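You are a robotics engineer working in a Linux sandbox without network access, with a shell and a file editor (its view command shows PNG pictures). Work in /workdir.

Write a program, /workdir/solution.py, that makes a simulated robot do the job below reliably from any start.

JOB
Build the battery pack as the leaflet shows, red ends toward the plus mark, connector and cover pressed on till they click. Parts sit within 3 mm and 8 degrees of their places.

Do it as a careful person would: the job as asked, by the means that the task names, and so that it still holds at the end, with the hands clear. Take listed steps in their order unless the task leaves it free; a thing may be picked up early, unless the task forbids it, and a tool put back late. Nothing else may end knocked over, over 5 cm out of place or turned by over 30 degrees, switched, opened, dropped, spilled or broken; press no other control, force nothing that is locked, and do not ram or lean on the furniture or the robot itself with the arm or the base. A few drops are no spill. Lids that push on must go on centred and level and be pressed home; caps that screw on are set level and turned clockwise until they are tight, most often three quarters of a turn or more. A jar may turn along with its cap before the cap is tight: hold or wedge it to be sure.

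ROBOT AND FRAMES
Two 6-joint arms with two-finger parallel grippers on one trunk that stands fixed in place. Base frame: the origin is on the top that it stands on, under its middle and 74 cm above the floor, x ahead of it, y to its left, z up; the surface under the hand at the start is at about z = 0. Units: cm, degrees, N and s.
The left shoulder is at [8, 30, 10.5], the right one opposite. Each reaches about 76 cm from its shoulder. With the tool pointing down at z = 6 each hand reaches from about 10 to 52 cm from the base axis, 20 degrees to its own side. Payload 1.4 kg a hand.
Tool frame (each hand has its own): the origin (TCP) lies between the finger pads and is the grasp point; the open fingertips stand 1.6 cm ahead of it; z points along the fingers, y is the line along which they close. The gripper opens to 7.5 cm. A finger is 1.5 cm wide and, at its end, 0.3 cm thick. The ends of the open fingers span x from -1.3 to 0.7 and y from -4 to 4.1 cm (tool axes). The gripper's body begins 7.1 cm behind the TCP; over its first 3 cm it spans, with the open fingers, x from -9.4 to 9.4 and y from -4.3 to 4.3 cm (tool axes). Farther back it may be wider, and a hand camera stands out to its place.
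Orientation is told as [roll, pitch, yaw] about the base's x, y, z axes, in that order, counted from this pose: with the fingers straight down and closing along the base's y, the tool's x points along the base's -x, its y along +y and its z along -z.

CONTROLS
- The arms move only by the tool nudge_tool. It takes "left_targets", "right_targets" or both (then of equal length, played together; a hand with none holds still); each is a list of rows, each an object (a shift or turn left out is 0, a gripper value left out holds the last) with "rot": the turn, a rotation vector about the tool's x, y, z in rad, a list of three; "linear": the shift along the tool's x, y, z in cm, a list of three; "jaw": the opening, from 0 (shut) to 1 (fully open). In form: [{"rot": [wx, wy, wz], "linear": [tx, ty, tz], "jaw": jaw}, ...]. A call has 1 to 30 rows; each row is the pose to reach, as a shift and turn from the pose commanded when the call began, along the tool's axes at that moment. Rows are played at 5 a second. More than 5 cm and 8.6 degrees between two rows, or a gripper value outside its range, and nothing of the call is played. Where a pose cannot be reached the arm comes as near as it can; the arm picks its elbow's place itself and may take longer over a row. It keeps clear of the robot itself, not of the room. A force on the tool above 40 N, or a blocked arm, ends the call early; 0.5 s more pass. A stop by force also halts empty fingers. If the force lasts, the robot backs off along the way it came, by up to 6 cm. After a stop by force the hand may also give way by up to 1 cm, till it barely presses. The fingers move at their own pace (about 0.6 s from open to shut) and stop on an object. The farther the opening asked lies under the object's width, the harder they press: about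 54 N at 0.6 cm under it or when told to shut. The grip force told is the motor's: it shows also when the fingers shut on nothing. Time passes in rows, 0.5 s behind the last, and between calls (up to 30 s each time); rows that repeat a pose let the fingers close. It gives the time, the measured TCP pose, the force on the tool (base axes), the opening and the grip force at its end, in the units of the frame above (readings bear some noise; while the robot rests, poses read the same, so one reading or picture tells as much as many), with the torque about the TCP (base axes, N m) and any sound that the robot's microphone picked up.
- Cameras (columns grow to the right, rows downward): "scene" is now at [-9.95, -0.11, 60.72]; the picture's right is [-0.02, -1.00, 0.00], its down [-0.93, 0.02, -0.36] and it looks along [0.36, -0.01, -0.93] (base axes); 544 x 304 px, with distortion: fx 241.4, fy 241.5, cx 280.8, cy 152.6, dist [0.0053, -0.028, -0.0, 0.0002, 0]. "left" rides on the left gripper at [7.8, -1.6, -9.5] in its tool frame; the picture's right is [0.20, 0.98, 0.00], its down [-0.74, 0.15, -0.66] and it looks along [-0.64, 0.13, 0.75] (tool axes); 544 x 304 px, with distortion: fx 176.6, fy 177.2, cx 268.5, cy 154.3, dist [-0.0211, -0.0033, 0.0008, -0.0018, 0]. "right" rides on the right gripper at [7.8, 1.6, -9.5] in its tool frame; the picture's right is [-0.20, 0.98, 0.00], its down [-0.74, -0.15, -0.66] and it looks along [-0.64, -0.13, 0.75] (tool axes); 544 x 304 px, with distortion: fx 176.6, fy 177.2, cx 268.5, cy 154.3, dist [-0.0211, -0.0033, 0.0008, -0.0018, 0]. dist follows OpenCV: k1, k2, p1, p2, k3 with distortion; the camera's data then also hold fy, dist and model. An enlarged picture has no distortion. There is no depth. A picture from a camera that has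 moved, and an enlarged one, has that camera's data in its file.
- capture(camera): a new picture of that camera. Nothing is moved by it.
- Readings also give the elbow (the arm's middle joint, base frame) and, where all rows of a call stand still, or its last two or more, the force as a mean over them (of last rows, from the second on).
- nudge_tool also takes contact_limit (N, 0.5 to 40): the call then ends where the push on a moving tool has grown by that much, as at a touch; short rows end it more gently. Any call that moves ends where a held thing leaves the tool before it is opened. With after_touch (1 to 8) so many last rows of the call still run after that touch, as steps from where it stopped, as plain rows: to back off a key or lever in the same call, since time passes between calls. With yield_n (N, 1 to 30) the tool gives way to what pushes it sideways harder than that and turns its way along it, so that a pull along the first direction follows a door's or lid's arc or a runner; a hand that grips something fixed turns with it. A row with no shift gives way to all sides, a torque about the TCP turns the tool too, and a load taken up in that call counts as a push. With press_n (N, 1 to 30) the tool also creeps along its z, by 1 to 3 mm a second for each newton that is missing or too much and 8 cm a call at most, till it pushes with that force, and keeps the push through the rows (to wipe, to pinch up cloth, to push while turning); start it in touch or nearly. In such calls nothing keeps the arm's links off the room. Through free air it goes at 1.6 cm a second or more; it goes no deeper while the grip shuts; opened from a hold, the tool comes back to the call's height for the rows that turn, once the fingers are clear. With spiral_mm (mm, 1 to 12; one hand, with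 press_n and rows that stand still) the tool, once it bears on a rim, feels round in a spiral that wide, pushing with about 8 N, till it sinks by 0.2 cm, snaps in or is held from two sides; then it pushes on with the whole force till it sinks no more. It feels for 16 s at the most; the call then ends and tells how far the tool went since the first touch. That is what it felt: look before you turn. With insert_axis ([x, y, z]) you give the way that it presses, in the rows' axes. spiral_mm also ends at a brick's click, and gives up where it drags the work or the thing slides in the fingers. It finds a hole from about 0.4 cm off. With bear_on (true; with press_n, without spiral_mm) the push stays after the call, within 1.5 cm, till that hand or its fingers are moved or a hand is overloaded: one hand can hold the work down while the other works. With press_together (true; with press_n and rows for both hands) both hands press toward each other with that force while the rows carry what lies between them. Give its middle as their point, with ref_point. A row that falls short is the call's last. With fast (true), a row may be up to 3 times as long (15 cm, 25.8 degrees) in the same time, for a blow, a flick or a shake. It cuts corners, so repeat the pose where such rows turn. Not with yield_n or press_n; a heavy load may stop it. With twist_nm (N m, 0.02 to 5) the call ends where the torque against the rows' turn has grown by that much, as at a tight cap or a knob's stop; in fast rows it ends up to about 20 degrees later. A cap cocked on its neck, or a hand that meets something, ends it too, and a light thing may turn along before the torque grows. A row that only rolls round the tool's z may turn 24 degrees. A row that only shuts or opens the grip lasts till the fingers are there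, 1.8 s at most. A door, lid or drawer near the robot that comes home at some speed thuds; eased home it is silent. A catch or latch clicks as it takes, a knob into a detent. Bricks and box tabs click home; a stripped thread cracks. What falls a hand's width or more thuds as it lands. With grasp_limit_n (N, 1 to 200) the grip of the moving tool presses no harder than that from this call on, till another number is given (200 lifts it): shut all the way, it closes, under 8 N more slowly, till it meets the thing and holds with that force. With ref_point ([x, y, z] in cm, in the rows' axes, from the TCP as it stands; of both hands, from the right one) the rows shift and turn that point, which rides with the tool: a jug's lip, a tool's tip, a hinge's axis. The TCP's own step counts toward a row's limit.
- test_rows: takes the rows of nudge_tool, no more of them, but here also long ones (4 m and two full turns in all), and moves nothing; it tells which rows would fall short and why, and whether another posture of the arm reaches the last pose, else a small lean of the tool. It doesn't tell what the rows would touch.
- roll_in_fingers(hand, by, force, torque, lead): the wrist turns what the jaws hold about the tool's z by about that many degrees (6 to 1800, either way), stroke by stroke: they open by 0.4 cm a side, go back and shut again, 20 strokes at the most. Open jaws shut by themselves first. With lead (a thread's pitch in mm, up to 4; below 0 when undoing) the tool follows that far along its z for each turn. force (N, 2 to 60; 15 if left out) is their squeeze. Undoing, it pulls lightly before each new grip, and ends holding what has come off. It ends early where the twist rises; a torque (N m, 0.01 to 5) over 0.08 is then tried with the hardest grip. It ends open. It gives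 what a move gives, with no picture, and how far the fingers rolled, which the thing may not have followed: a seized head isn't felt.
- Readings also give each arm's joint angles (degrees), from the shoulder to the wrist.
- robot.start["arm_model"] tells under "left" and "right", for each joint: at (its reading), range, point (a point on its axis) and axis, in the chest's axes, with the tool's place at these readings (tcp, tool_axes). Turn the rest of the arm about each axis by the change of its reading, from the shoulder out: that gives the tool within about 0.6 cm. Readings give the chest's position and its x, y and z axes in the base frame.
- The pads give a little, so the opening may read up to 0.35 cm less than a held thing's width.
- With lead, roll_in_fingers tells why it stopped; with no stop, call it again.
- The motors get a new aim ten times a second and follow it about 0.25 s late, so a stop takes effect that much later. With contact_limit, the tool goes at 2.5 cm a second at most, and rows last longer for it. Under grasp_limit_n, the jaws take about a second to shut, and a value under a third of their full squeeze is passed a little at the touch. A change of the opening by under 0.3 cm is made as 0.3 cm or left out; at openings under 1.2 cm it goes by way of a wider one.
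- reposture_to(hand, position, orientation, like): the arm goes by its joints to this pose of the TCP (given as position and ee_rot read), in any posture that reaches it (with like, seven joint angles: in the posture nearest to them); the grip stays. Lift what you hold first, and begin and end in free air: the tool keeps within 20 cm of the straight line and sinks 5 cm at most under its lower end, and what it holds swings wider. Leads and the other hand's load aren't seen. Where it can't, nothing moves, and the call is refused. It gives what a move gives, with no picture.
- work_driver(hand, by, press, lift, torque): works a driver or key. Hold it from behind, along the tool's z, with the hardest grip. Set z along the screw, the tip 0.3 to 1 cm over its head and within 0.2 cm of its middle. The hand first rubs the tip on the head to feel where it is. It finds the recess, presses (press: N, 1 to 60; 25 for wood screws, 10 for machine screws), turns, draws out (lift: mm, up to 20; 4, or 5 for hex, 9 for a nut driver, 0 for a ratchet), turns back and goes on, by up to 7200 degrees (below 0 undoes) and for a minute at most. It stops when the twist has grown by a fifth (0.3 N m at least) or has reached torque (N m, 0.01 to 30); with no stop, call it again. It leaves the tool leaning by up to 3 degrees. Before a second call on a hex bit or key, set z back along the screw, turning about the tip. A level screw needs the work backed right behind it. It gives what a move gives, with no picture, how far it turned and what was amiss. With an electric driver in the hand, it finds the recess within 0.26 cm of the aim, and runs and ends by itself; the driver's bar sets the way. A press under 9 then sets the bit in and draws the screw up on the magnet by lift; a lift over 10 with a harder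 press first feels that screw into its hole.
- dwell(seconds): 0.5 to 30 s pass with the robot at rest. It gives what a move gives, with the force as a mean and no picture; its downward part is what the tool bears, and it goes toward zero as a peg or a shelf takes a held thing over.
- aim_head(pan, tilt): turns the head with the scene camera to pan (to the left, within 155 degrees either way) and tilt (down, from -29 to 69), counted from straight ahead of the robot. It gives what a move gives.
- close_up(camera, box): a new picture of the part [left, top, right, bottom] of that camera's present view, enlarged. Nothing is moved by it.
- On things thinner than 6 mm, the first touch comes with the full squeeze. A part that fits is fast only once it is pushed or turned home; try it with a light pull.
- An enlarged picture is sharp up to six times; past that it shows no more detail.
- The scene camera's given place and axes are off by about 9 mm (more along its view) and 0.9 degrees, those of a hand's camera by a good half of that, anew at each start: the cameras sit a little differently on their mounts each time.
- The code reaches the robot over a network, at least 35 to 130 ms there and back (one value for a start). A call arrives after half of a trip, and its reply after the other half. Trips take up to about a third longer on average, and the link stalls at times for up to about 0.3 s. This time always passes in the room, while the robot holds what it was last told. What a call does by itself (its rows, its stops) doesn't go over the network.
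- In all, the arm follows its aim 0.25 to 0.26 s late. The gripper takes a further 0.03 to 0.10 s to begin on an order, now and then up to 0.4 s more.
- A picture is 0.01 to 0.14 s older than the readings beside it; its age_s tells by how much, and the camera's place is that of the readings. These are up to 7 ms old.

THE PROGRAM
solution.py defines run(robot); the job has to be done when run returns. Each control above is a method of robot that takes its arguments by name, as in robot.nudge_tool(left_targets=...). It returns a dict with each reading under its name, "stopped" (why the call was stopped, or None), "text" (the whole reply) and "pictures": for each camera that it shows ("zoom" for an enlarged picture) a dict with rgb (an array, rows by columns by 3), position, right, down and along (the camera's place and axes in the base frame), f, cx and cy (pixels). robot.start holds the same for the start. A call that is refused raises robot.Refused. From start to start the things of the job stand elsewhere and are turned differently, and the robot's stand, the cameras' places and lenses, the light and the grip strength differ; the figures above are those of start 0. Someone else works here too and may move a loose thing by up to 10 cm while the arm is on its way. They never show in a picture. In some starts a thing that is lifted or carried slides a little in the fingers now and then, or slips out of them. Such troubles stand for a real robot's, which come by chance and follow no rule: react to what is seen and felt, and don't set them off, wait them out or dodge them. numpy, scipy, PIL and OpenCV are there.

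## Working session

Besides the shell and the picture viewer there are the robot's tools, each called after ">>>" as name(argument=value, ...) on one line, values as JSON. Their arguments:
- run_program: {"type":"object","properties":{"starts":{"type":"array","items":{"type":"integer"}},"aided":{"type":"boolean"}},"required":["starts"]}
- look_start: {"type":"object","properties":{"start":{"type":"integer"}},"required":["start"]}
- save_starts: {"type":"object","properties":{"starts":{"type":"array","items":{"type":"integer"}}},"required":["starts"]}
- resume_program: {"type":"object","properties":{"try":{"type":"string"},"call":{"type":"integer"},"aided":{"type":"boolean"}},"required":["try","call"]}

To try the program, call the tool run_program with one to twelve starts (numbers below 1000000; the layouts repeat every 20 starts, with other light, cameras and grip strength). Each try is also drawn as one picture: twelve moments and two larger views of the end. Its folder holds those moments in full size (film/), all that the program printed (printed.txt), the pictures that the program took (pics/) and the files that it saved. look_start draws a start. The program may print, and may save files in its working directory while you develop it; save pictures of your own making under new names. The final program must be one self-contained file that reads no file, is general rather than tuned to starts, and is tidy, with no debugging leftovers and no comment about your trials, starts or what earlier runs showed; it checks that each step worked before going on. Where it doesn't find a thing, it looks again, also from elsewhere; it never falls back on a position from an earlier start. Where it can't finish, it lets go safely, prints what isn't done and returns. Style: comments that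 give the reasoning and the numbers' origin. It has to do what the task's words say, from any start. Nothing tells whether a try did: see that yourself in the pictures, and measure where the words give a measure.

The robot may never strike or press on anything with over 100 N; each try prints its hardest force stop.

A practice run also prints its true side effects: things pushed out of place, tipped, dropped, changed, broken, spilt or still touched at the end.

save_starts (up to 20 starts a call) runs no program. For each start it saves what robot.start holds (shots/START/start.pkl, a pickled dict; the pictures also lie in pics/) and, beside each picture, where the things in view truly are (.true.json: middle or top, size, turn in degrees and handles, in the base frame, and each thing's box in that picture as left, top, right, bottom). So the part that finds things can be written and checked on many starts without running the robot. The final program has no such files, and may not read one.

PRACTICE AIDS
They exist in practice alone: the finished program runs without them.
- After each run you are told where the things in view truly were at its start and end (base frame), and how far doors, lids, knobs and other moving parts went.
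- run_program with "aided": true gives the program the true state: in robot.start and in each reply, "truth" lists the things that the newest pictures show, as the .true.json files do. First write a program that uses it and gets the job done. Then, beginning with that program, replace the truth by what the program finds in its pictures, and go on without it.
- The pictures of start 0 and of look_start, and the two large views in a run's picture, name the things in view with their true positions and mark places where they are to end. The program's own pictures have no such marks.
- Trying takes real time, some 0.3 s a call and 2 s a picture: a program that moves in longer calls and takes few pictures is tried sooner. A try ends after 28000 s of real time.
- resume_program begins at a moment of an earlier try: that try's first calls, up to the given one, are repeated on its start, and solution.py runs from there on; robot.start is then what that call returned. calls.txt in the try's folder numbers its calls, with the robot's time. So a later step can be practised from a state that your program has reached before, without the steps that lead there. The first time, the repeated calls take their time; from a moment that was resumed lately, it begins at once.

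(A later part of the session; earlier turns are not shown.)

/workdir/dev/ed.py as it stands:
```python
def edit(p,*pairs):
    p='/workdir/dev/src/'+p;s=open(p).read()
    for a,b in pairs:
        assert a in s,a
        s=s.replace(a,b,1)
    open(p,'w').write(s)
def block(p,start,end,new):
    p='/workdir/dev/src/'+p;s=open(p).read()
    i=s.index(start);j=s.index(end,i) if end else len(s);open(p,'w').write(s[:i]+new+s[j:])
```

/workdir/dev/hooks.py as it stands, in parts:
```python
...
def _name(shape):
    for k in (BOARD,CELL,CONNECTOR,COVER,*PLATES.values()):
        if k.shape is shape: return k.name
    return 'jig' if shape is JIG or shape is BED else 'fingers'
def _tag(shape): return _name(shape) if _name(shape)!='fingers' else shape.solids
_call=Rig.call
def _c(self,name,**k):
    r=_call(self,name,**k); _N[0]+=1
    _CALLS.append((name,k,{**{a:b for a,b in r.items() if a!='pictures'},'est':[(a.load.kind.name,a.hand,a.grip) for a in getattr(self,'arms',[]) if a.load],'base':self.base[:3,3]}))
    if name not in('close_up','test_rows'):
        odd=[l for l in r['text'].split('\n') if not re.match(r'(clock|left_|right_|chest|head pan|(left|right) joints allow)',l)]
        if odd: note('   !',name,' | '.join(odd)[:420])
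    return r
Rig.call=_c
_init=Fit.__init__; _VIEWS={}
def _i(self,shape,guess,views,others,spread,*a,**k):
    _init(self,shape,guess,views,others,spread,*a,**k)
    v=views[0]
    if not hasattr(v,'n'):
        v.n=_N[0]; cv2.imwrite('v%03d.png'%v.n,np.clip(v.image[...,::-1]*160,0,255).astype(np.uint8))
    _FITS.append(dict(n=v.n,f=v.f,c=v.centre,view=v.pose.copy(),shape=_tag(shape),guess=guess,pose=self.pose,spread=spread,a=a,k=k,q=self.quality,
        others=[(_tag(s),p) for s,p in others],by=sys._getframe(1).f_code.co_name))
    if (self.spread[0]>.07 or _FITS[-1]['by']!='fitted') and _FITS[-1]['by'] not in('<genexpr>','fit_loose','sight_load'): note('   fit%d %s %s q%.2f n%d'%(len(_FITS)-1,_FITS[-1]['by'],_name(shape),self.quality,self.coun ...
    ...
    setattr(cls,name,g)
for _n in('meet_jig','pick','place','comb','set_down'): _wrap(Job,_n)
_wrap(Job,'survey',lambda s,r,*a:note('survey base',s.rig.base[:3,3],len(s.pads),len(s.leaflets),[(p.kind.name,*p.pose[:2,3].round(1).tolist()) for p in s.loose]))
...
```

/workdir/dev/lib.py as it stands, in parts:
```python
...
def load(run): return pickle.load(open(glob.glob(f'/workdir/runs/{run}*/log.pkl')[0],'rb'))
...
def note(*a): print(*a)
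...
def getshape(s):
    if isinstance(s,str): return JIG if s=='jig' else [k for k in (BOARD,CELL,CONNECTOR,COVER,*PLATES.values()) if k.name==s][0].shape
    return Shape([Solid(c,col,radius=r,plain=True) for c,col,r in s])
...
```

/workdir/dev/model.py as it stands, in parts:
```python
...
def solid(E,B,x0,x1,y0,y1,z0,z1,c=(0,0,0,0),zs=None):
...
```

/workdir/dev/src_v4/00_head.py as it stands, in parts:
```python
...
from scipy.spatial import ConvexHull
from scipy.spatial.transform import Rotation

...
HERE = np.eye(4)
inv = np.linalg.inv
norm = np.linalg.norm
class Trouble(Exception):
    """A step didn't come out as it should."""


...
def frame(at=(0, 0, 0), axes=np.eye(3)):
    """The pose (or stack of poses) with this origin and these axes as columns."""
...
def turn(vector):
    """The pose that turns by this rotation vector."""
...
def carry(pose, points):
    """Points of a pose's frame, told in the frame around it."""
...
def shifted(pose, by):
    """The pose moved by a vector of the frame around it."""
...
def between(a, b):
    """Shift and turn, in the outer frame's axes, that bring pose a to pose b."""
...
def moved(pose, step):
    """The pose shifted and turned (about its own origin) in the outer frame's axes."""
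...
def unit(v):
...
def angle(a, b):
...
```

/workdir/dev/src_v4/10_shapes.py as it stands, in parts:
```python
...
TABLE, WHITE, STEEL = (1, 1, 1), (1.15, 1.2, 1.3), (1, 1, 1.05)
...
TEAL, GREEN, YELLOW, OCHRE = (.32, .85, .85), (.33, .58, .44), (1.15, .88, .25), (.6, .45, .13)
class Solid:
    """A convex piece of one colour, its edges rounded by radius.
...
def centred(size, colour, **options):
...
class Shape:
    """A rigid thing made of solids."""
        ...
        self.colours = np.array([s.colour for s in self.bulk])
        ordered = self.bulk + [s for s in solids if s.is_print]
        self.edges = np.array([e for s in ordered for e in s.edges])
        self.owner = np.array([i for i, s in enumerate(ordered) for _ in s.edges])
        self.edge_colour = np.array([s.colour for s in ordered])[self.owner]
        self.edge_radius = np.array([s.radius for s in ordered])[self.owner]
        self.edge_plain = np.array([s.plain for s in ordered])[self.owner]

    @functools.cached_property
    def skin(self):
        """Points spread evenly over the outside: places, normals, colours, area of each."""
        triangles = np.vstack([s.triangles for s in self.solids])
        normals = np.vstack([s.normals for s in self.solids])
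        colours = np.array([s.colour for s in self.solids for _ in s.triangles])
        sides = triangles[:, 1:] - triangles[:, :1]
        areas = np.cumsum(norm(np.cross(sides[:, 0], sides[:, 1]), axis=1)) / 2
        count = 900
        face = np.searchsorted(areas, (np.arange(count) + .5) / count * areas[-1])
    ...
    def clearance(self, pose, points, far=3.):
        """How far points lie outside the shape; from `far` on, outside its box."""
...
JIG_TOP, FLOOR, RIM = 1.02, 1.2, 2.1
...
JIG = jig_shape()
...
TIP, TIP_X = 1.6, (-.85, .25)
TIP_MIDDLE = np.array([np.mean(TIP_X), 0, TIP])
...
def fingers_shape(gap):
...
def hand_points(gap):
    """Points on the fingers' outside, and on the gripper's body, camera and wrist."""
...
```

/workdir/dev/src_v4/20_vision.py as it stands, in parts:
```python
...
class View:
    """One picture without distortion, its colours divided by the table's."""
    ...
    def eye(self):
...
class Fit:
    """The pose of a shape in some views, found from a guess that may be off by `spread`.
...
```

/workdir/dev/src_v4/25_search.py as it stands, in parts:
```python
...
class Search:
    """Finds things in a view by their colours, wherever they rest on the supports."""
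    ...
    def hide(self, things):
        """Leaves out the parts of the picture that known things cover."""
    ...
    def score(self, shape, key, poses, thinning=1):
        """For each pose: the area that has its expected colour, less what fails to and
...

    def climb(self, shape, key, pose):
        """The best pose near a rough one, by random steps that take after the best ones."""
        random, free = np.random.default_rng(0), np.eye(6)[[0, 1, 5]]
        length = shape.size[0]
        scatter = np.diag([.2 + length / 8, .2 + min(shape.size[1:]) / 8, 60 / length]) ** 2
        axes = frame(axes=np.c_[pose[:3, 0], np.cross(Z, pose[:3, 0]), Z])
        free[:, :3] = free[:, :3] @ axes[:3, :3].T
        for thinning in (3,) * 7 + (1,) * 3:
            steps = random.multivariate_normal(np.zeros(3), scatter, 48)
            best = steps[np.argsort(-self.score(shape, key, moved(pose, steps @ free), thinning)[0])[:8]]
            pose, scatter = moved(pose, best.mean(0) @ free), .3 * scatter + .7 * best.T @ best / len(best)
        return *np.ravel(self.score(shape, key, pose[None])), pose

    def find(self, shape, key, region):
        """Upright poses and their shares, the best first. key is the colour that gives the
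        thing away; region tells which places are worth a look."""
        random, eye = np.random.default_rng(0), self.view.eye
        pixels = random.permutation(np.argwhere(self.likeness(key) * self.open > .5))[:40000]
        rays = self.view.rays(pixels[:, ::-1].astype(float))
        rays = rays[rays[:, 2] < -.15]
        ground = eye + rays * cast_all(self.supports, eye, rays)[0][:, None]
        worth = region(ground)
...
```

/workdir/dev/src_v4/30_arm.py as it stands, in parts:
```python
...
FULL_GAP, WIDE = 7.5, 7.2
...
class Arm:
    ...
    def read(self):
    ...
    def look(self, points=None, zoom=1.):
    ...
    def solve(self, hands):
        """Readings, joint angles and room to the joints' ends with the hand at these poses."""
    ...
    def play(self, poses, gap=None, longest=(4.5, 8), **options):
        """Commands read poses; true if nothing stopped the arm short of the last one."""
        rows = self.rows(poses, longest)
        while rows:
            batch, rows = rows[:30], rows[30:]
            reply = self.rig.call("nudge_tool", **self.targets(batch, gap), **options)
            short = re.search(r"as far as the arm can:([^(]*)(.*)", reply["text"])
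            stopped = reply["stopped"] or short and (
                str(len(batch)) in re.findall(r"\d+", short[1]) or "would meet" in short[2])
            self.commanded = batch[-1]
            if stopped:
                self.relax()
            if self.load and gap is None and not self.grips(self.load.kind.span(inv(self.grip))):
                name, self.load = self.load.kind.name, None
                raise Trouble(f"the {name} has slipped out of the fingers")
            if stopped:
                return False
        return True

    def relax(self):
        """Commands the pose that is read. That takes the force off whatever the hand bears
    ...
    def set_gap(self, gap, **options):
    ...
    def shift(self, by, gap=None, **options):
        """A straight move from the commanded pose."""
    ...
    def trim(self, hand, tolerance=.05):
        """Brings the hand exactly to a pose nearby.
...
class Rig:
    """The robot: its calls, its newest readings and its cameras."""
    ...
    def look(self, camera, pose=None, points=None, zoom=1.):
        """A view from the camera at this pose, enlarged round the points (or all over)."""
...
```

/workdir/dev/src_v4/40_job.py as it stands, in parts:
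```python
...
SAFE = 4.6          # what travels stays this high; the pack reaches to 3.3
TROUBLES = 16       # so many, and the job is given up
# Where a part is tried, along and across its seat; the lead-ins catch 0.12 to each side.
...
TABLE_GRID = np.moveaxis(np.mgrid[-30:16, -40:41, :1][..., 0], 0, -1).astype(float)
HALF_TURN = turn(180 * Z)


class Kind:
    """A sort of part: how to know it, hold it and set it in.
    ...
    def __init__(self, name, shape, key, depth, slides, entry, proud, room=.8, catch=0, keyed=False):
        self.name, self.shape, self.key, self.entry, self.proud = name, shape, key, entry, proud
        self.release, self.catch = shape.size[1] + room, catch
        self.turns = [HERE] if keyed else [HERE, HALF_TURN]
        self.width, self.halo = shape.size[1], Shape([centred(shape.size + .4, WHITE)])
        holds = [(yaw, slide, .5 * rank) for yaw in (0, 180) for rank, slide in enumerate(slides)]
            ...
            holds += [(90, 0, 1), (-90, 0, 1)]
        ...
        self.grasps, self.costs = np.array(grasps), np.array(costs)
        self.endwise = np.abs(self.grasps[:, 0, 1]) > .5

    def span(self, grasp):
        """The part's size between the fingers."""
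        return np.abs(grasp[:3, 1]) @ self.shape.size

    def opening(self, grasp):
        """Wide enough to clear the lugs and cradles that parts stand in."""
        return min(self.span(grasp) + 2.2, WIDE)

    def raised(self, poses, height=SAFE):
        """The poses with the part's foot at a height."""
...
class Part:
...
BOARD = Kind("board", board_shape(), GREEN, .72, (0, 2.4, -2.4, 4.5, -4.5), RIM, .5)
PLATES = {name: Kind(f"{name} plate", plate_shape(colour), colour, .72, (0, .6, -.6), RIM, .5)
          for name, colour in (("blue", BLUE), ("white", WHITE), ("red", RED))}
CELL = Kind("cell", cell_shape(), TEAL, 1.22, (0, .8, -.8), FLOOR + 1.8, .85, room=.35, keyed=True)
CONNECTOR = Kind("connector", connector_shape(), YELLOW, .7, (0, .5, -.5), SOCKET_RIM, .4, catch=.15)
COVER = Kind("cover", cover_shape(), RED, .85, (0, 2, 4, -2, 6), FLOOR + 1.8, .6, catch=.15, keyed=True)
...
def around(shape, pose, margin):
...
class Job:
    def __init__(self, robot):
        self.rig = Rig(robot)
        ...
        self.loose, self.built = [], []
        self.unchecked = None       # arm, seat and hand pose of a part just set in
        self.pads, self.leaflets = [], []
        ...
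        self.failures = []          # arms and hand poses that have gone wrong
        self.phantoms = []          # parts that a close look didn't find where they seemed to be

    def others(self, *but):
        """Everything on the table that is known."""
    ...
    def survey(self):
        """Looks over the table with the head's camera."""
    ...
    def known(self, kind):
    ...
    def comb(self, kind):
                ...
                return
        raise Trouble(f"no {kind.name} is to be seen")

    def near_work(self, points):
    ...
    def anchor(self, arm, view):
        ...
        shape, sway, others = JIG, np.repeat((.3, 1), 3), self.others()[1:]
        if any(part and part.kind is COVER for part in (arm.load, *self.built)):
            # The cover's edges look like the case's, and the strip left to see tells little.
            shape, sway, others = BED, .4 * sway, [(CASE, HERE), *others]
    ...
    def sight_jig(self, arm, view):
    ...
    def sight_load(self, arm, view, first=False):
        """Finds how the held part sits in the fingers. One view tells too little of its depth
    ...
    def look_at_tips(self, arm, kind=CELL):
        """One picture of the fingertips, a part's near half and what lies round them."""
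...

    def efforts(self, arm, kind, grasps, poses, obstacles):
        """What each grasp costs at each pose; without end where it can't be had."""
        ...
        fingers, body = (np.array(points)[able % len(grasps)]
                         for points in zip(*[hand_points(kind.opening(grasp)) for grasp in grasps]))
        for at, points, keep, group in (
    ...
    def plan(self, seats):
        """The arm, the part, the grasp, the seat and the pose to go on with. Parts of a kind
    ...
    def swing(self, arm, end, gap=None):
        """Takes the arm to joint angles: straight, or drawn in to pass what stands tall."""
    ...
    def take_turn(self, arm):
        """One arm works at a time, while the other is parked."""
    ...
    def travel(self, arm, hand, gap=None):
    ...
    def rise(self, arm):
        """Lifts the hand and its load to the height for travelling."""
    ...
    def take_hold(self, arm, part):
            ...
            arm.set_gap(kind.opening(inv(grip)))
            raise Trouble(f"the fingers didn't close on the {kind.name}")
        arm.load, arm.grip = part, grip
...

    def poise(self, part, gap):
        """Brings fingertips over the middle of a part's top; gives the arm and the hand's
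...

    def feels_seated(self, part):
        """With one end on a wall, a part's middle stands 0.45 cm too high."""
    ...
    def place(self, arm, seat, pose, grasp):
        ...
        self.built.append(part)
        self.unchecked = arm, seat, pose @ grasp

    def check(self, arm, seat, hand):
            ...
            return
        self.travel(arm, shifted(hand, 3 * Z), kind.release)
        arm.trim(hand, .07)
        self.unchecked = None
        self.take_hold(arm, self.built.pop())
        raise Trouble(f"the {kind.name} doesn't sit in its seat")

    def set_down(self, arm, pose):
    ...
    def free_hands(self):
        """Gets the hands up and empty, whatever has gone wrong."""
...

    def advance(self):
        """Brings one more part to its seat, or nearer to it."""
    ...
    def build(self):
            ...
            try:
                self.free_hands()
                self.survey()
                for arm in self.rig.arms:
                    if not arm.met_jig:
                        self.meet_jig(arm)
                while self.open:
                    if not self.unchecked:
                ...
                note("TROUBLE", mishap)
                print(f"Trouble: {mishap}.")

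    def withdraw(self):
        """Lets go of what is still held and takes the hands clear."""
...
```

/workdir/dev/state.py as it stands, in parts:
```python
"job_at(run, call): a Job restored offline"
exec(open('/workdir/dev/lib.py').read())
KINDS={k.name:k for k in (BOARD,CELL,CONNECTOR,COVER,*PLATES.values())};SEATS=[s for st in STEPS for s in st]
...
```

```bash
cd /workdir; cat > /tmp/e.py <<'EOF'
exec(open('/workdir/dev/ed.py').read())
edit('00_head.py',('''    """A step didn't come out as it should."""
''','''    """A step didn't come out as it should; it may have left a part lying anyhow."""

    def __init__(self, message, stray=None):
        super().__init__(message)
        self.stray = stray
'''))
edit('10_shapes.py',('''    @functools.cached_property
    def skin(self):''','''    def posed(self, pose):
        return Shape([Solid(carry(pose, s.corners), s.colour, s.radius, s.is_print, s.plain)
                      for s in self.solids])

    @functools.cached_property
    def skin(self):'''))
block('25_search.py','    def climb(','    def find(','''    def climb(self, shape, key, pose, second=None):
        """The best pose near a rough one, by random steps that take after the best ones.
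        With a search of a second view, its height and tilt are sought, too."""
        def judged(poses, thinning=1):
            return np.mean([s.score(shape, key, poses, thinning) for s in (self, second) if s], 0)

        random, length = np.random.default_rng(0), shape.size[0]
        free = np.eye(6) if second else np.eye(6)[[0, 1, 5]]
        spread = .2 + length / 8, .2 + min(shape.size[1:]) / 8, .5, 20, 60 / length, 60 / length
        scatter = np.diag(free @ spread) ** 2
        for thinning in (3,) * 7 + (1,) * 3:
            steps = random.multivariate_normal(np.zeros(len(free)), scatter, 16 * len(free))
            merit = judged(pose @ moved(HERE, steps @ free), thinning)[0]
            best = steps[np.argsort(-merit)[:len(steps) // 6]]
            pose = pose @ moved(HERE, best.mean(0) @ free)
            scatter = .3 * scatter + .7 * best.T @ best / len(best)
        return *np.ravel(judged(pose[None])), pose

''')
edit('30_arm.py',('''                name, self.load = self.load.kind.name, None
                raise Trouble(f"the {name} has slipped out of the fingers")
''','''                part, self.load = self.load, None
                part.pose = self.hand @ self.grip
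                raise Trouble(f"the {part.kind.name} has slipped out of the fingers", part)
'''))
edit('40_job.py',
('''HALF_TURN = turn(180 * Z)
''','''HALF_TURN, TOPPLE = turn(180 * Z), turn(90 * X)
'''),
('''        self.endwise = np.abs(self.grasps[:, 0, 1]) > .5
''','''        self.endwise = np.abs(self.grasps[:, 0, 1]) > .5
        self.upright, self.forms = self, [self]
        if shape.size[2] > 1.2 * self.width and depth < 1:
            # Toppled, it is a kind of its own; held by an end, it leaves room for the other hand.
            end = shape.size[0] / 2 - .6
            lying = Kind(name, shape.posed(TOPPLE), key, min(self.width - .05, depth), (end, -end),
                         entry, proud, keyed=key == YELLOW)
            lying.upright = self
            self.forms.append(lying)
'''),
('''    def opening(self, grasp):
        """Wide enough to clear the lugs and cradles that parts stand in."""
        return min(self.span(grasp) + 2.2, WIDE)
''','''    def opening(self, grasp, room=ROOMS[0]):
        return min(self.span(grasp) + room, WIDE)
'''),
('''TROUBLES = 16 ''','''# How much wider than a part the fingers open: enough to clear the lugs and cradles that
# parts stand in, or less for a part that has fallen among others.
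ROOMS = 2.2, 1.2, .5
TROUBLES = 16 '''),
('''        self.phantoms = [] ''','''        self.stray = None           # a part that may lie anyhow near its pose
        self.phantoms = [] '''),
('''        raise Trouble(f"no {kind.name} is to be seen")
''','''        missed = [part for part in self.phantoms if part.kind is kind]
        raise Trouble(f"no {kind.name} is to be seen", *missed[-1:])
'''),
('''        if any(part and part.kind is COVER for part in (arm.load, *self.built)):
''','''        if self.open[0].kind is COVER:
'''),
('''    def efforts(self, arm, kind, grasps, poses, obstacles):''','''    def efforts(self, arm, kind, grasps, poses, obstacles, wider=ROOMS[0]):'''),
('''hand_points(kind.opening(grasp)) for''','''hand_points(kind.opening(grasp, wider)) for'''),
('''            raise Trouble(f"the fingers didn't close on the {kind.name}")''','''            raise Trouble(f"the fingers didn't close on the {kind.name}", part)'''),
('''        self.travel(arm, shifted(hand, 3 * Z), kind.release)
        arm.trim(hand, .07)
        self.unchecked = None
        self.take_hold(arm, self.built.pop())
        raise Trouble(f"the {kind.name} doesn't sit in its seat")
''','''        self.unchecked, self.stray = None, self.built.pop()
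        if found := self.locate(part):
            self.fetch(*found)
        raise Trouble(f"the {kind.name} doesn't sit in its seat")
'''),
('''    def advance(self):''','''    # -- getting back what has fallen

    def look_twice(self, place):
        """An arm, and its views of a place from 4.5 cm to either side."""
        turning = np.arange(0, 180, 30)
        yaws = np.degrees(np.arctan2(place[1, 0], place[0, 0])) + turning
        pairs = (frame((*place[:2, 3], SAFE + 1.2)) @ turn(yaws[:, None] * Z))[:, None] @ frame(np.outer((-4.5, 4.5), Y))
        cost = np.array([self.efforts(arm, CELL, CELL.grasps, pairs.reshape(-1, 4, 4), [], WIDE)
                         .reshape(len(pairs), 2, -1).sum(1) + CELL.costs + (arm is not self.busy)
                         + 3 * np.sin(np.radians(turning))[:, None] for arm in self.rig.arms])
        a, pair, grasp = np.unravel_index(cost.argmin(), cost.shape)
        arm, views = self.rig.arms[a], []
        for hand in pairs[pair] @ CELL.grasps[grasp]:
            self.travel(arm, hand, WIDE)
            view = arm.look(zoom=1.9)
            if JIG.clearance(HERE, place[None, :3, 3], 9) < 6:
                self.sight_jig(arm, view)
            views.append((view, arm.fingers))
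        return arm, views

    def locate(self, part):
        """The arm that has looked and the part as it lies now, within 13 cm of its pose."""
        kind, place = part.kind.upright, part.pose
        for _ in range(2):
            arm, views = self.look_twice(place)
            first, second = searches = [Search(view, []) for view, _ in views]
            for search, (_, fingers) in zip(searches, views):
                search.hide([fingers, *[(p.kind.halo, p.pose) for p in self.loose if p is not part]])
            found = []
            for form, level in itertools.product(kind.forms, (0, FLOOR, RIM, FLOOR + 1.8)):
                first.supports = [(Shape([centred((400, 400, level + .002), TABLE)]), frame(level / 2 * Z))]
                guesses = first.find(form.shape, form.key, lambda p: norm(p[:, :2] - place[:2, 3], axis=1) < 13)
                for guess in [pose for pose, _ in guesses if not self.twin(part, pose)][:2]:
                    _, share, pose = first.climb(form.shape, form.key, guess, second)
                    fit = max((Fit(form.shape, pose @ t, [view for view, _ in views], self.others(part),
                                   (.2, .15, .2, 5, 2, 2), pose) for t in (HERE, HALF_TURN)), key=lambda fit: fit.quality)
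                    if not self.twin(part, fit.pose):
                        found.append((share * fit.quality, form, fit.pose, share))
            note("   located", [(round(float(m), 2), round(float(s), 2), f is kind, *p[:3, 3].round(1).tolist()) for m, f, p, s in sorted(found, key=lambda f: -f[0])[:4]])
            merit, form, pose, _ = max(found, key=lambda f: f[0], default=(0, None, None, 0))
            if merit < .25:
                return None
            if form is CELL:        # it is round, so any side may count as its top
                across = unit(np.cross(Z, pose[:3, 0]))
                pose = frame(pose[:3, 3], np.c_[pose[:3, 0], across, np.cross(pose[:3, 0], across)])
            far, place = norm(between(place, pose)[:2]) > 4, pose
            if not far:
                break
        part.kind, part.pose = form, pose
        return arm, part

    def twin(self, part, pose):
        """Whether a pose is that of another part of its kind."""
        return any(other.kind is part.kind.upright and norm(between(other.pose, pose)[:3]) < 1.2
                   for other in self.loose + self.built if other is not part)

    def fetch(self, looker, part):
        """Takes a part up however it lies, and turns it upright."""
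        kind = part.kind
        cost = np.array([[self.efforts(arm, kind, kind.grasps, part.pose[None], self.others(part), room)[0]
                          + kind.costs + 2 * (arm is not looker) - room for room in ROOMS]
                         for arm in self.rig.arms])
        if np.isinf(cost.min()):
            raise Trouble(f"no grasp reaches the {kind.name}")
        a, r, g = np.unravel_index(cost.argmin(), cost.shape)
        arm, grasp = self.rig.arms[a], kind.grasps[g]
        note("   fetch", arm.side, ROOMS[r], grasp[:3, 3], grasp[:3, 2], cost.min().round(1), part.pose[:3, 3], part.pose[:3, 2])
        self.failures.append((arm, part.pose @ grasp))
        over = kind.shape.high[2] - carry(grasp, TIP * Z)[2] + .5
        hover = part.pose @ frame(over * Z)
        self.travel(arm, kind.raised(hover[None])[0] @ grasp, kind.opening(grasp, ROOMS[r]))
        arm.trim(hover @ grasp, .07)
        # A little farther than seems right, for a flat part has to be taken at the ground.
        arm.shift(-(over + .3) * part.pose[:3, 2], longest=(.4, 8))
        arm.relax()
        self.take_hold(arm, part)
        self.rise(arm)
        self.sight_load(arm, self.look_at_tips(arm, kind), first=True)
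        if kind is not kind.upright:
            self.hand_over(arm)
        self.stray = None

    def hand_over(self, giver):
        """Stands a toppled part up by passing it to the other hand, at right angles to the first."""
        taker, = (arm for arm in self.rig.arms if arm is not giver)
        part, kind = giver.load, giver.load.kind.upright
        poses = np.array([self.rig.base @ frame((x, 0, 18)) @ turn(yaw * Z) @ turn(roll * X)
                          for x in (22, 28, 34) for yaw in range(0, 360, 30) for roll in (-45, 45)])
        plans = []
        for half in part.kind.turns:
            held = inv(giver.grip @ half @ TOPPLE)
            giving = self.efforts(giver, kind, held[None], poses, [])
            taking = self.efforts(taker, kind, kind.grasps, poses, []) + kind.costs
            for g, grasp in enumerate(kind.grasps):
                fingers, body = (carry(grasp, points) for points in hand_points(kind.opening(grasp)))
                clear = fingers_shape(round(giver.gap, 2)).clearance(held, fingers).min()
                apart = cdist(body, carry(held, hand_points(0)[1])).min()
                taking[:, g] += 12 * max(.7 - clear, 0) + max(6 - apart, 0)
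            p, g = np.unravel_index((giving + taking).argmin(), taking.shape)
            plans.append(((giving + taking).min(), poses[p], held, kind.grasps[g]))
        cost, pose, held, grasp = min(plans, key=lambda plan: plan[0])
        note("   hand over", cost.round(1), (inv(self.rig.base) @ pose)[:3], held[:3, 3], held[:3, 0], grasp[:3, 3], grasp[:3, 0])
        if cost > 12:
            raise Trouble(f"the hands can't pass the {kind.name} between them")
        # Each hand comes up from its own side, along its fingers.
        back = frame(-7 * Z)
        self.travel(giver, pose @ held @ back)
        self.swing(taker, taker.solve((pose @ grasp @ back)[None])[1][0], kind.opening(grasp))
        giver.play(giver.solve((pose @ held)[None])[0])
        both = Shape(kind.shape.solids + giver.fingers[0].posed(held).solids)
        pose = giver.hand @ inv(held)
        for distance, doubt in ((3.5, 1), (2, .3)):
            taker.trim(pose @ grasp @ frame(-distance * Z), .15)
            view = taker.look(around(kind.shape, pose, 2.5), 1.8)
            fit = Fit(both, pose, [view], [taker.fingers, *self.others()], doubt * np.repeat((.4, 1), 3),
                      reaches=(20 * doubt + 4, 8, 3))
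            if fit.quality < .3:
                raise Trouble(f"the {kind.name} isn't to be made out in the other hand")
            pose = fit.pose
        taker.trim(pose @ grasp, .1)
        taken = Part(kind, pose)
        taken.home = part.home
        self.take_hold(taker, taken)
        giver.load = None
        giver.set_gap(part.kind.opening(inv(giver.grip), ROOMS[1]))
        for arm in (giver, taker):
            arm.play([arm.commanded @ back])
        self.take_turn(taker)

    def retrieve(self):
        """Sees to a stray part. It may have fallen into a seat, or stand well where it is."""
        found = self.locate(self.stray)
        if found:
            arm, part = found
            for seat, half in itertools.product(self.open, part.kind.turns):
                pose = seat.pose @ half
                if seat.kind is part.kind and np.all(np.abs(between(pose, part.pose)) < (.35, .35, .45, 8, 8, 8)):
                    part.pose, self.unchecked = pose, (arm, seat, pose @ inv(part.pose) @ arm.hand)
                    self.built.append(part)
                    break
            else:
                corners = carry(part.pose, part.kind.shape.box)
                if (part.kind is not part.kind.upright or angle(part.pose[:3, 2], Z) > 6
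                        or corners[:, 2].min() > .8 or JIG.clearance(HERE, corners).min() < 1):
                    self.fetch(arm, part)
        self.stray = None

    # -- the whole job

    def advance(self):'''),
('''                self.free_hands()
                self.survey()
''','''                self.free_hands()
                if self.stray:
                    self.retrieve()
                    self.free_hands()
                self.survey()
'''),
('''                print(f"Trouble: {mishap}.")
''','''                print(f"Trouble: {mishap}.")
                self.stray = getattr(mishap, "stray", None) or self.stray
'''))
edit('00_head.py',('from scipy.spatial.transform','from scipy.spatial.distance import cdist\nfrom scipy.spatial.transform'))
EOF
python3 /tmp/e.py; grep -n "def check" -A18 dev/src/40_job.py
```

```text
646:    def check(self, arm, seat, hand):
647-        """Makes sure of the part that was set in last. If it doesn't sit, it is taken out."""
648-        part, kind = self.built[-1], seat.kind
649-        # A picture tells heights poorly, so touch has the last word.
650-        seated = self.looks_seated(arm, part, hand) or self.feels_seated(part)
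651-        if seated and (not kind.catch or self.press_home(part)):
652-            self.open.remove(seat)
653-            self.unchecked = None
654-            return
655-        self.unchecked, self.stray = None, self.built.pop()
656-        if found := self.locate(part):
657-            self.fetch(*found)
658-        raise Trouble(f"the {kind.name} doesn't sit in its seat")
659-
660-    def set_down(self, arm, pose):
661-        """Stands the held part on the table and lets it go."""
662-        part = arm.load
663-        self.travel(arm, part.kind.raised(pose) @ inv(arm.grip))
664-        arm.trim(shifted(pose, .7 * Z) @ inv(arm.grip), .2)
```

```bash
cd /workdir; cat > /tmp/e.py <<'EOF'
exec(open('/workdir/dev/ed.py').read())
edit('40_job.py',
(' * self.width and depth < 1:',' * self.width:'),
('keyed=key == YELLOW)','keyed=any(solid.is_print for solid in shape.solids))'),
('''                    part.pose, self.unchecked = pose, (arm, seat, pose @ inv(part.pose) @ arm.hand)
''','''                    part.pose = pose
                    self.unchecked = seat, *self.handiest(part)
'''),
('self.unchecked = arm, seat, pose @ grasp','self.unchecked = seat, arm, pose @ grasp'),
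('def check(self, arm, seat, hand)','def check(self, seat, arm, hand)'),
('# arm, seat and hand pose','# seat, arm and hand pose'))
block('40_job.py','    def poise(','    def feels_seated','''    def handiest(self, part):
        """An arm, and its hand's pose with the fingertips on the middle of a part's top. The
        arm at work and its present posture are the best known."""
        kind = part.kind
        touches = shifted(kind.grasps, kind.shape.high * Z - carry(kind.grasps, TIP_MIDDLE[None])[:, 0])
        cost = np.array([self.efforts(arm, kind, touches, part.pose[None], [])[0] + kind.costs
                         + 5 * (arm is not self.busy)
                         + norm(between(arm.hand, part.pose @ touches)[:, 3:], axis=1) / 30
                         for arm in self.rig.arms])
        a, t = np.unravel_index(cost.argmin(), cost.shape)
        return self.rig.arms[a], part.pose @ touches[t]

    def poise(self, part, gap):
        """Brings fingertips over the middle of a part's top."""
        arm, hand = self.handiest(part)
        self.travel(arm, part.kind.raised(part.pose) @ inv(part.pose) @ hand, gap)
        self.sight_jig(arm, self.look_at_tips(arm, part.kind))
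        arm.trim(shifted(hand, 1.2 * Z), .07)
        return arm, hand

''')
EOF
python3 /tmp/e.py
python3 - <<'EOF'
p='/workdir/dev/hooks.py';s=open(p).read()
s=s.replace("        if k.shape is shape: return k.name\n","        if k.shape is shape: return k.name\n        if k.forms[-1].shape is shape: return 'lying '+k.name\n")
s=s.replace("'est':[(a.load.kind.name,","'est':[(_name(a.load.kind.shape),")
s=s.replace("n=v.n,f=v.f,","more=[(w.n,w.f,w.centre,w.pose.copy()) for w in views[1:]],n=v.n,f=v.f,")
s=s.replace("""    v=views[0]
    if not hasattr(v,'n'):
        v.n=_N[0]; cv2.imwrite('v%03d.png'%v.n,np.clip(v.image[...,::-1]*160,0,255).astype(np.uint8))
""","""    for v in views[::-1]:
      if not hasattr(v,'saved'):
        v.saved=1; cv2.imwrite('v%03d.png'%v.n,np.clip(v.image[...,::-1]*160,0,255).astype(np.uint8))
""")
s=s.replace("_init=Fit.__init__;","_vi=View.__init__\ndef _v(self,*a): _vi(self,*a); self.n=_N[0]\nView.__init__=_v\n_init=Fit.__init__;")
s=s.replace("'comb','set_down')","'comb','set_down','retrieve','hand_over')")
open(p,'w').write(s)
p='/workdir/dev/lib.py';s=open(p).read()
s=s.replace("if isinstance(s,str): return JIG if s=='jig' else [k for k in (BOARD,CELL,CONNECTOR,COVER,*PLATES.values()) if k.name==s][0].shape","if isinstance(s,str): return JIG if s=='jig' else [k.forms[-(s[:2]=='ly')] for k in (BOARD,CELL,CONNECTOR,COVER,*PLATES.values()) if s.endswith(k.name)][0].shape")
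open(p,'w').write(s)
EOF
cat > dev/drop.py <<'EOF'
# induced drops: my own hand opens at a chosen phase, once for a seat
TROUBLES=70
_DROP=dict(done=set(),phase=None,n=0,last=0,trouble=0); _PHASES=globals().get('_PHASES',('lift','mid','mid','end','trim','trim'))
_WHICH=globals().get('_WHICH',None)
_pl=Job.plan
def _pp(self,*a,**k):
    r=_pl(self,*a,**k); D=_DROP; D['job']=self
    if 'rng' not in D: D['rng']=np.random.default_rng(int(abs(self.rig.base[0,3])*1e4))
    key=len(self.open); D['phase']=None
    if key not in D['done'] and (not _WHICH or any(w in r[1].kind.name for w in _WHICH)) and (r[1].kind is not CELL or D['rng'].random()<.6 or D['done'].add(key)):
        D['phase']=D['rng'].choice(_PHASES); D['key']=key
    return r
Job.plan=_pp
_c2=Rig.call
def _cc(self,name,**k):
    D=_DROP
    if name=='nudge_tool' and D['phase']:
        arm=[a for a in self.arms if a.load and a.side+'_targets' in k]
        names=[f.name for f in traceback.extract_stack()]
        rows=k[arm[0].side+'_targets'] if arm else None
        at=None
        if arm and 'jaw' not in rows[0]:
            if D['phase']=='lift' and 'rise' in names: at=min(1,len(rows)-1)
            if D['phase']=='mid' and 'swing' in names: at=int(D['rng'].integers(len(rows)))
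            if D['phase']=='end' and 'swing' in names and len(rows)<30: at=len(rows)-1
            if D['phase']=='trim' and 'trim' in names: at=len(rows)-1
        if at is not None:
            note('DROP',arm[0].load.kind.name,D['phase'],at,len(rows)); D['done'].add(D['key']); D['phase']=None
            rows=rows[:at+1]; rows[-1]={**rows[-1],'jaw':min(1,(arm[0].gap+1.2)/7.5)}; rows+=[rows[-1]]*2
            r=_c2(self,name,**{**k,arm[0].side+'_targets':rows[-30:]}); r=dict(r); r['stopped']='dropped'; return r
    return _c2(self,name,**k)
Rig.call=_cc
_fh=Job.retrieve
def _rt(self):
    D=_DROP
    if len(self.open)!=D['last']: D['last']=len(self.open);D['trouble']=0
    D['trouble']+=1
    if D['trouble']>4: raise RuntimeError('stuck')
    _fh(self)
Job.retrieve=_rt
EOF
./mk.sh dev/drop.py
```

```text
(no output)
```

>>> run_program(starts=[69,70,73,74], aided=true)

```text
start 69: the program ran to its end; ended at 737 s after 480 calls; force stops 0; side effects: none; picture: runs/043_start69/film.png
truly, at the start (base frame, cm): battery cell middle [25.9, 22.5, 1.5], turned 90.0 degrees; battery cell middle [25.9, 17.9, 1.5], turned 90.0 degrees; battery cell middle [25.9, 13.3, 1.5], turned 90.0 degrees; battery cell middle [25.9, 8.7, 1.5], turned 90.0 degrees; battery cell middle [25.9, 4.1, 1.5], turned 90.0 degrees; battery cell middle [26.1, -2.3, 1.4], turned 95.0 degrees; blue contact plate middle [25.9, -16.9, 1.4], turned -90.0 degrees; white contact plate middle [25.9, -22.1, 1.4], turned -90.0 degrees; red contact plate middle [25.9, -11.7, 1.4], turned -90.0 degrees; protection board middle [31.4, -34.9, 0.9], turned -164.0 degrees; battery connector middle [22.3, -29.6, 0.8], turned 121.0 degrees; battery cover middle [48.5, 12.8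, 0.6], turned -85.0 degrees; lid hinge middle [38.9, 36.0, 1.4], turned 0.0 degrees; coin cell middle [31.4, 33.0, 1.0], turned -90.0 degrees; lid hinge middle [38.9, 41.0, 1.4], turned 0.0 degrees; port board middle [31.4, 38.5, 1.3], turned -90.0 degrees
truly, at the end (base frame, cm): battery cell middle [25.9, 22.5, 1.5], turned 90.0 degrees; battery cell middle [25.9, 17.9, 1.5], turned 90.0 degrees; battery cell middle [25.9, 13.3, 1.5], turned 90.0 degrees; battery cell middle [25.9, 8.7, 1.5], turned 90.0 degrees; battery cell middle [25.9, 4.1, 1.5], turned 90.0 degrees; battery cell middle [26.3, -4.1, 1.4], turned -86.0 degrees; white contact plate middle [28.2, 0.9, 0.9], turned 90.0 degrees; white contact plate middle [37.9, 3.6, 2.1], turned -89.0 degrees; red contact plate middle [25.9, -11.7, 1.4], turned -90.0 degrees; protection board middle [40.7, -0.1, 2.1], turned -90.0 degrees; battery connector middle [22.3, -29.6, 0.8], turned 121.0 degrees; battery cover middle [48.5, 12.8, 0.6], turned -85.0 degrees; memory stick middle [24.6, 50.0, 1.0], turned -90.0 degrees; memory stick middle [24.6, 39.8, 1.0], turned -90.0 degrees; processor middle [31.4, 51.8, 1.0], turned 0.0 degrees; radio card middle [31.4, 45.0, 1.0], turned -90.0 degrees
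Trouble: the board has slipped out of the fingers.
Trouble: the blue plate has slipped out of the fingers.
Trouble: the white plate has slipped out of the fingers.
Trouble: the fingers didn't close on the white plate.
Trouble: something holds the hand off its place.
Trouble: something holds the hand off its place.
Trouble: the white plate has slipped out of the fingers.
Trouble: something holds the hand off its place.
Trouble: something holds the hand off its place.
Trouble: the fingers didn't close on the white plate.
Trouble: the fingers didn't close on the white plate.
RuntimeError('stuck')

start 70: the program ran to its end; ended at 381 s after 267 calls; force stops 0; side effects: none; picture: runs/043_start70/film.png
truly, at the start (base frame, cm): battery cell middle [20.9, 17.5, 1.5], turned 90.0 degrees; battery cell middle [20.9, 12.9, 1.5], turned 90.0 degrees; battery cell middle [21.3, 8.3, 1.5], turned 90.0 degrees; battery cell middle [20.9, 3.7, 1.5], turned 90.0 degrees; battery cell middle [20.9, -0.9, 1.5], turned 90.0 degrees; battery cell middle [20.9, -5.5, 1.5], turned 90.0 degrees; blue contact plate middle [20.9, -21.9, 1.4], turned -90.0 degrees; white contact plate middle [20.9, -11.5, 1.4], turned -90.0 degrees; white contact plate middle [20.9, -27.1, 1.4], turned -90.0 degrees; red contact plate middle [20.9, -16.7, 1.4], turned -90.0 degrees; protection board middle [34.1, -25.4, 0.9], turned 1.0 degrees; battery connector middle [26.9, -33.5, 0.8], turned -146.0 degrees; battery cover middle [42.2, 6.8, 0.6], turned -86.0 degrees; lid hinge middle [33.9, 31.0, 1.4], turned 0.0 degrees; lid hinge middle [33.9, 36.0, 1.4], turned 0.0 degrees; flat battery middle [42.4, 41.0, 1.3], turned -90.0 degrees
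truly, at the end (base frame, cm): battery cell middle [20.9, 17.5, 1.5], turned 90.0 degrees; battery cell middle [20.9, 12.9, 1.5], turned 90.0 degrees; battery cell middle [21.3, 8.3, 1.5], turned 90.0 degrees; battery cell middle [20.9, 3.7, 1.5], turned 90.0 degrees; battery cell middle [20.9, -0.9, 1.5], turned 90.0 degrees; battery cell middle [20.9, -5.5, 1.5], turned 90.0 degrees; blue contact plate middle [32.9, 5.7, 2.1], turned 91.0 degrees; white contact plate middle [33.0, -1.5, 2.1], turned -90.0 degrees; white contact plate middle [20.9, -27.1, 1.4], turned -90.0 degrees; red contact plate middle [20.9, -16.7, 1.4], turned -90.0 degrees; protection board middle [35.7, -5.0, 2.1], turned 90.0 degrees; battery connector middle [26.9, -33.5, 0.8], turned -146.0 degrees; battery cover middle [42.2, 6.8, 0.6], turned -86.0 degrees; memory stick middle [19.6, 45.0, 1.0], turned -90.0 degrees; processor middle [26.4, 46.8, 1.0], turned 0.0 degrees; radio card middle [26.4, 40.0, 1.0], turned -90.0 degrees
Trouble: the board has slipped out of the fingers.
Trouble: the blue plate has slipped out of the fingers.
Trouble: the white plate has slipped out of the fingers.
Trouble: no grasp reaches the white plate.
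Trouble: a pose is out of reach.
Trouble: a pose is out of reach.
Trouble: a pose is out of reach.
RuntimeError('stuck')

start 73: the program ran to its end; ended at 342 s after 328 calls; force stops 0; side effects: pack board is still touched; picture: runs/043_start73/film.png
truly, at the start (base frame, cm): battery cell middle [25.9, 27.5, 1.5], turned 90.0 degrees; battery cell middle [25.9, 22.9, 1.5], turned 90.0 degrees; battery cell middle [25.9, 18.3, 1.5], turned 90.0 degrees; battery cell middle [25.9, 13.7, 1.5], turned 90.0 degrees; battery cell middle [25.9, 9.1, 1.5], turned 90.0 degrees; battery cell middle [25.6, 2.6, 1.4], turned 86.0 degrees; blue contact plate middle [25.9, -11.9, 1.4], turned -90.0 degrees; white contact plate middle [25.9, -17.1, 1.4], turned -90.0 degrees; red contact plate middle [25.9, -6.7, 1.4], turned -90.0 degrees; protection board middle [36.4, -21.8, 0.9], turned -100.0 degrees; battery connector middle [26.9, -28.6, 0.8], turned 124.0 degrees; battery cover middle [48.3, 15.2, 0.6], turned -89.0 degrees; lid hinge middle [38.9, 41.0, 1.4], turned 0.0 degrees; coin cell middle [31.4, 38.0, 1.0], turned -90.0 degrees; port board middle [31.4, 43.5, 1.3], turned -90.0 degrees; lid hinge middle [38.9, 46.0, 1.4], turned 0.0 degrees
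truly, at the end (base frame, cm): battery cell middle [25.9, 27.5, 1.5], turned 90.0 degrees; battery cell middle [25.9, 22.9, 1.5], turned 90.0 degrees; battery cell middle [25.9, 18.3, 1.5], turned 90.0 degrees; battery cell middle [25.9, 13.7, 1.5], turned 90.0 degrees; battery cell middle [25.9, 9.1, 1.5], turned 90.0 degrees; battery cell middle [25.6, 2.6, 1.4], turned 86.0 degrees; blue contact plate middle [25.9, -11.9, 1.4], turned -90.0 degrees; white contact plate middle [25.9, -1.5, 1.4], turned -90.0 degrees; white contact plate middle [25.9, -17.1, 1.4], turned -90.0 degrees; red contact plate middle [25.9, -6.7, 1.4], turned -90.0 degrees; protection board middle [19.7, 0.2, 12.4], turned -27.0 degrees; battery connector middle [26.9, -28.6, 0.8], turned 124.0 degrees; battery cover middle [49.6, 18.0, 0.6], turned -90.0 degrees; leaflet middle [64.1, 8.7, 13.3], turned -89.0 degrees; coin cell middle [31.4, 38.0, 1.0], turned -90.0 degrees
 its way.
Trouble: the arm was stopped on its way.
Trouble: the arm was stopped on its way.
Trouble: the arm was stopped on its way.
Trouble: the arm was stopped on its way.
Trouble: the arm was stopped on its way.
Trouble: the arm was stopped on its way.
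Trouble: the arm was stopped on its way.
Trouble: the arm was stopped on its way.
Trouble: the arm was stopped on its way.
Trouble: the arm was stopped on its way.
Trouble: the arm was stopped on its way.
Trouble: the arm was stopped on its way.
Trouble: the arm was stopped on its way.
Trouble: the arm was stopped on its way.
Trouble: the arm was stopped on its way.
Trouble: the arm was stopped on its way.
Trouble: the arm was stopped on its way.
Trouble: the arm was stopped on its way.
Trouble: the arm was stopped on its way.
Trouble: the arm was stopped on its way.
Trouble: the arm was stopped on its way.
Trouble: the arm was stopped on its way.
Trouble: the arm was stopped on its way.
Trouble: the arm was stopped on its way.
Trouble: the arm was stopped on its way.
Trouble: the arm was stopped on its way.
Trouble: the arm was stopped on its way.
Trouble: the arm was stopped on its way.
Trouble: the arm was stopped on its way.
Trouble: the arm was stopped on its way.
Trouble: the arm was stopped on its way.
Trouble: the arm was stopped on its way.
Trouble: the arm was stopped on its way.
Trouble: the arm was stopped on its way.
Trouble: the arm was stopped on its way.
Trouble: the arm was stopped on its way.
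Trouble: the arm was stopped on its way.
Trouble: the arm was stopped on its way.
Trouble: the arm was stopped on its way.
Trouble: the arm was stopped on its way.
Trouble: the arm was stopped on its way.
Trouble: the arm was stopped on its way.
Trouble: the arm was stopped on its way.
Trouble: the arm was stopped on its way.
Trouble: the arm was stopped on its way.
Trouble: the arm was stopped on its way.
Trouble: the arm was stopped on its way.
Trouble: the arm was stopped on its way.
Trouble: the arm was stopped on its way.
Trouble: the arm was stopped on its way.
Trouble: the arm was stopped on its way.
Trouble: the arm was stopped on its way.
Trouble: the arm was stopped on its way.
Trouble: the arm was stopped on its way.
Trouble: the arm was stopped on its way.
Trouble: the arm was stopped on its way.
Trouble: the arm was stopped on its way.
Not done: the hands aren't clear.
Not done: board, blue plate, white plate, white plate, red plate, cell, cell, cell, cell, cell, cell, connector, cover

start 74: the program ran to its end; ended at 456 s after 278 calls; force stops 0; side effects: lap hinge1 tipped; lap memory0 was pushed out of place; lap memory1 was pushed out of place; lap hinge1 was pushed out of place; picture: runs/043_start74/film.png
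truly, at the start (base frame, cm): battery cell middle [20.9, 17.5, 1.5], turned 90.0 degrees; battery cell middle [20.9, 12.9, 1.5], turned 90.0 degrees; battery cell middle [20.9, 8.3, 1.5], turned 90.0 degrees; battery cell middle [20.9, 3.7, 1.5], turned 90.0 degrees; battery cell middle [20.9, -0.9, 1.5], turned 90.0 degrees; battery cell middle [20.9, -5.5, 1.5], turned 90.0 degrees; blue contact plate middle [20.9, -21.9, 1.4], turned -90.0 degrees; white contact plate middle [20.9, -11.5, 1.4], turned -90.0 degrees; white contact plate middle [20.9, -27.1, 1.4], turned -90.0 degrees; red contact plate middle [20.9, -16.7, 1.4], turned -90.0 degrees; protection board middle [23.0, -37.6, 0.9], turned 90.0 degrees; battery connector middle [33.6, -24.5, 0.8], turned 101.0 degrees; battery cover middle [41.2, 12.6, 0.6], turned -90.0 degrees; lid hinge middle [33.9, 31.0, 1.4], turned 0.0 degrees; lid hinge middle [33.9, 36.0, 1.4], turned 0.0 degrees; flat battery middle [42.4, 41.0, 1.3], turned -90.0 degrees
truly, at the end (base frame, cm): battery cell middle [20.9, 17.5, 1.5], turned 90.0 degrees; battery cell middle [21.6, 12.7, 1.4], turned -174.0 degrees; battery cell middle [14.0, 6.1, 0.9], turned 19.0 degrees; battery cell middle [6.7, -7.6, 0.9], turned -134.0 degrees; battery cell middle [3.2, -13.9, 0.9], turned 44.0 degrees; battery cell middle [17.9, -10.3, 1.4], turned 116.0 degrees; blue contact plate middle [45.6, -39.1, 0.2], turned -1.0 degrees; white contact plate middle [20.9, -11.6, 1.4], turned -90.0 degrees; white contact plate middle [20.9, -27.1, 1.4], turned -90.0 degrees; red contact plate middle [20.9, -16.7, 1.4], turned -90.0 degrees; protection board middle [35.7, -4.9, 2.1], turned 90.0 degrees; battery connector middle [33.6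, -24.5, 0.8], turned 101.0 degrees; battery cover middle [41.2, 12.6, 0.6], turned -90.0 degrees; processor middle [26.4, 46.8, 1.0], turned 0.0 degrees; memory stick middle [22.6, 41.2, 0.4], turned -145.0 degrees; radio card middle [26.4, 40.0, 1.0], turned -90.0 degrees
Trouble: the board has slipped out of the fingers.
Trouble: something holds the hand off its place.
Trouble: the blue plate has slipped out of the fingers.
Trouble: the fingers didn't close on the blue plate.
Trouble: the arm was stopped on its way.
Trouble: the arm was stopped on its way.
Trouble: the arm was stopped on its way.
RuntimeError('stuck')
```

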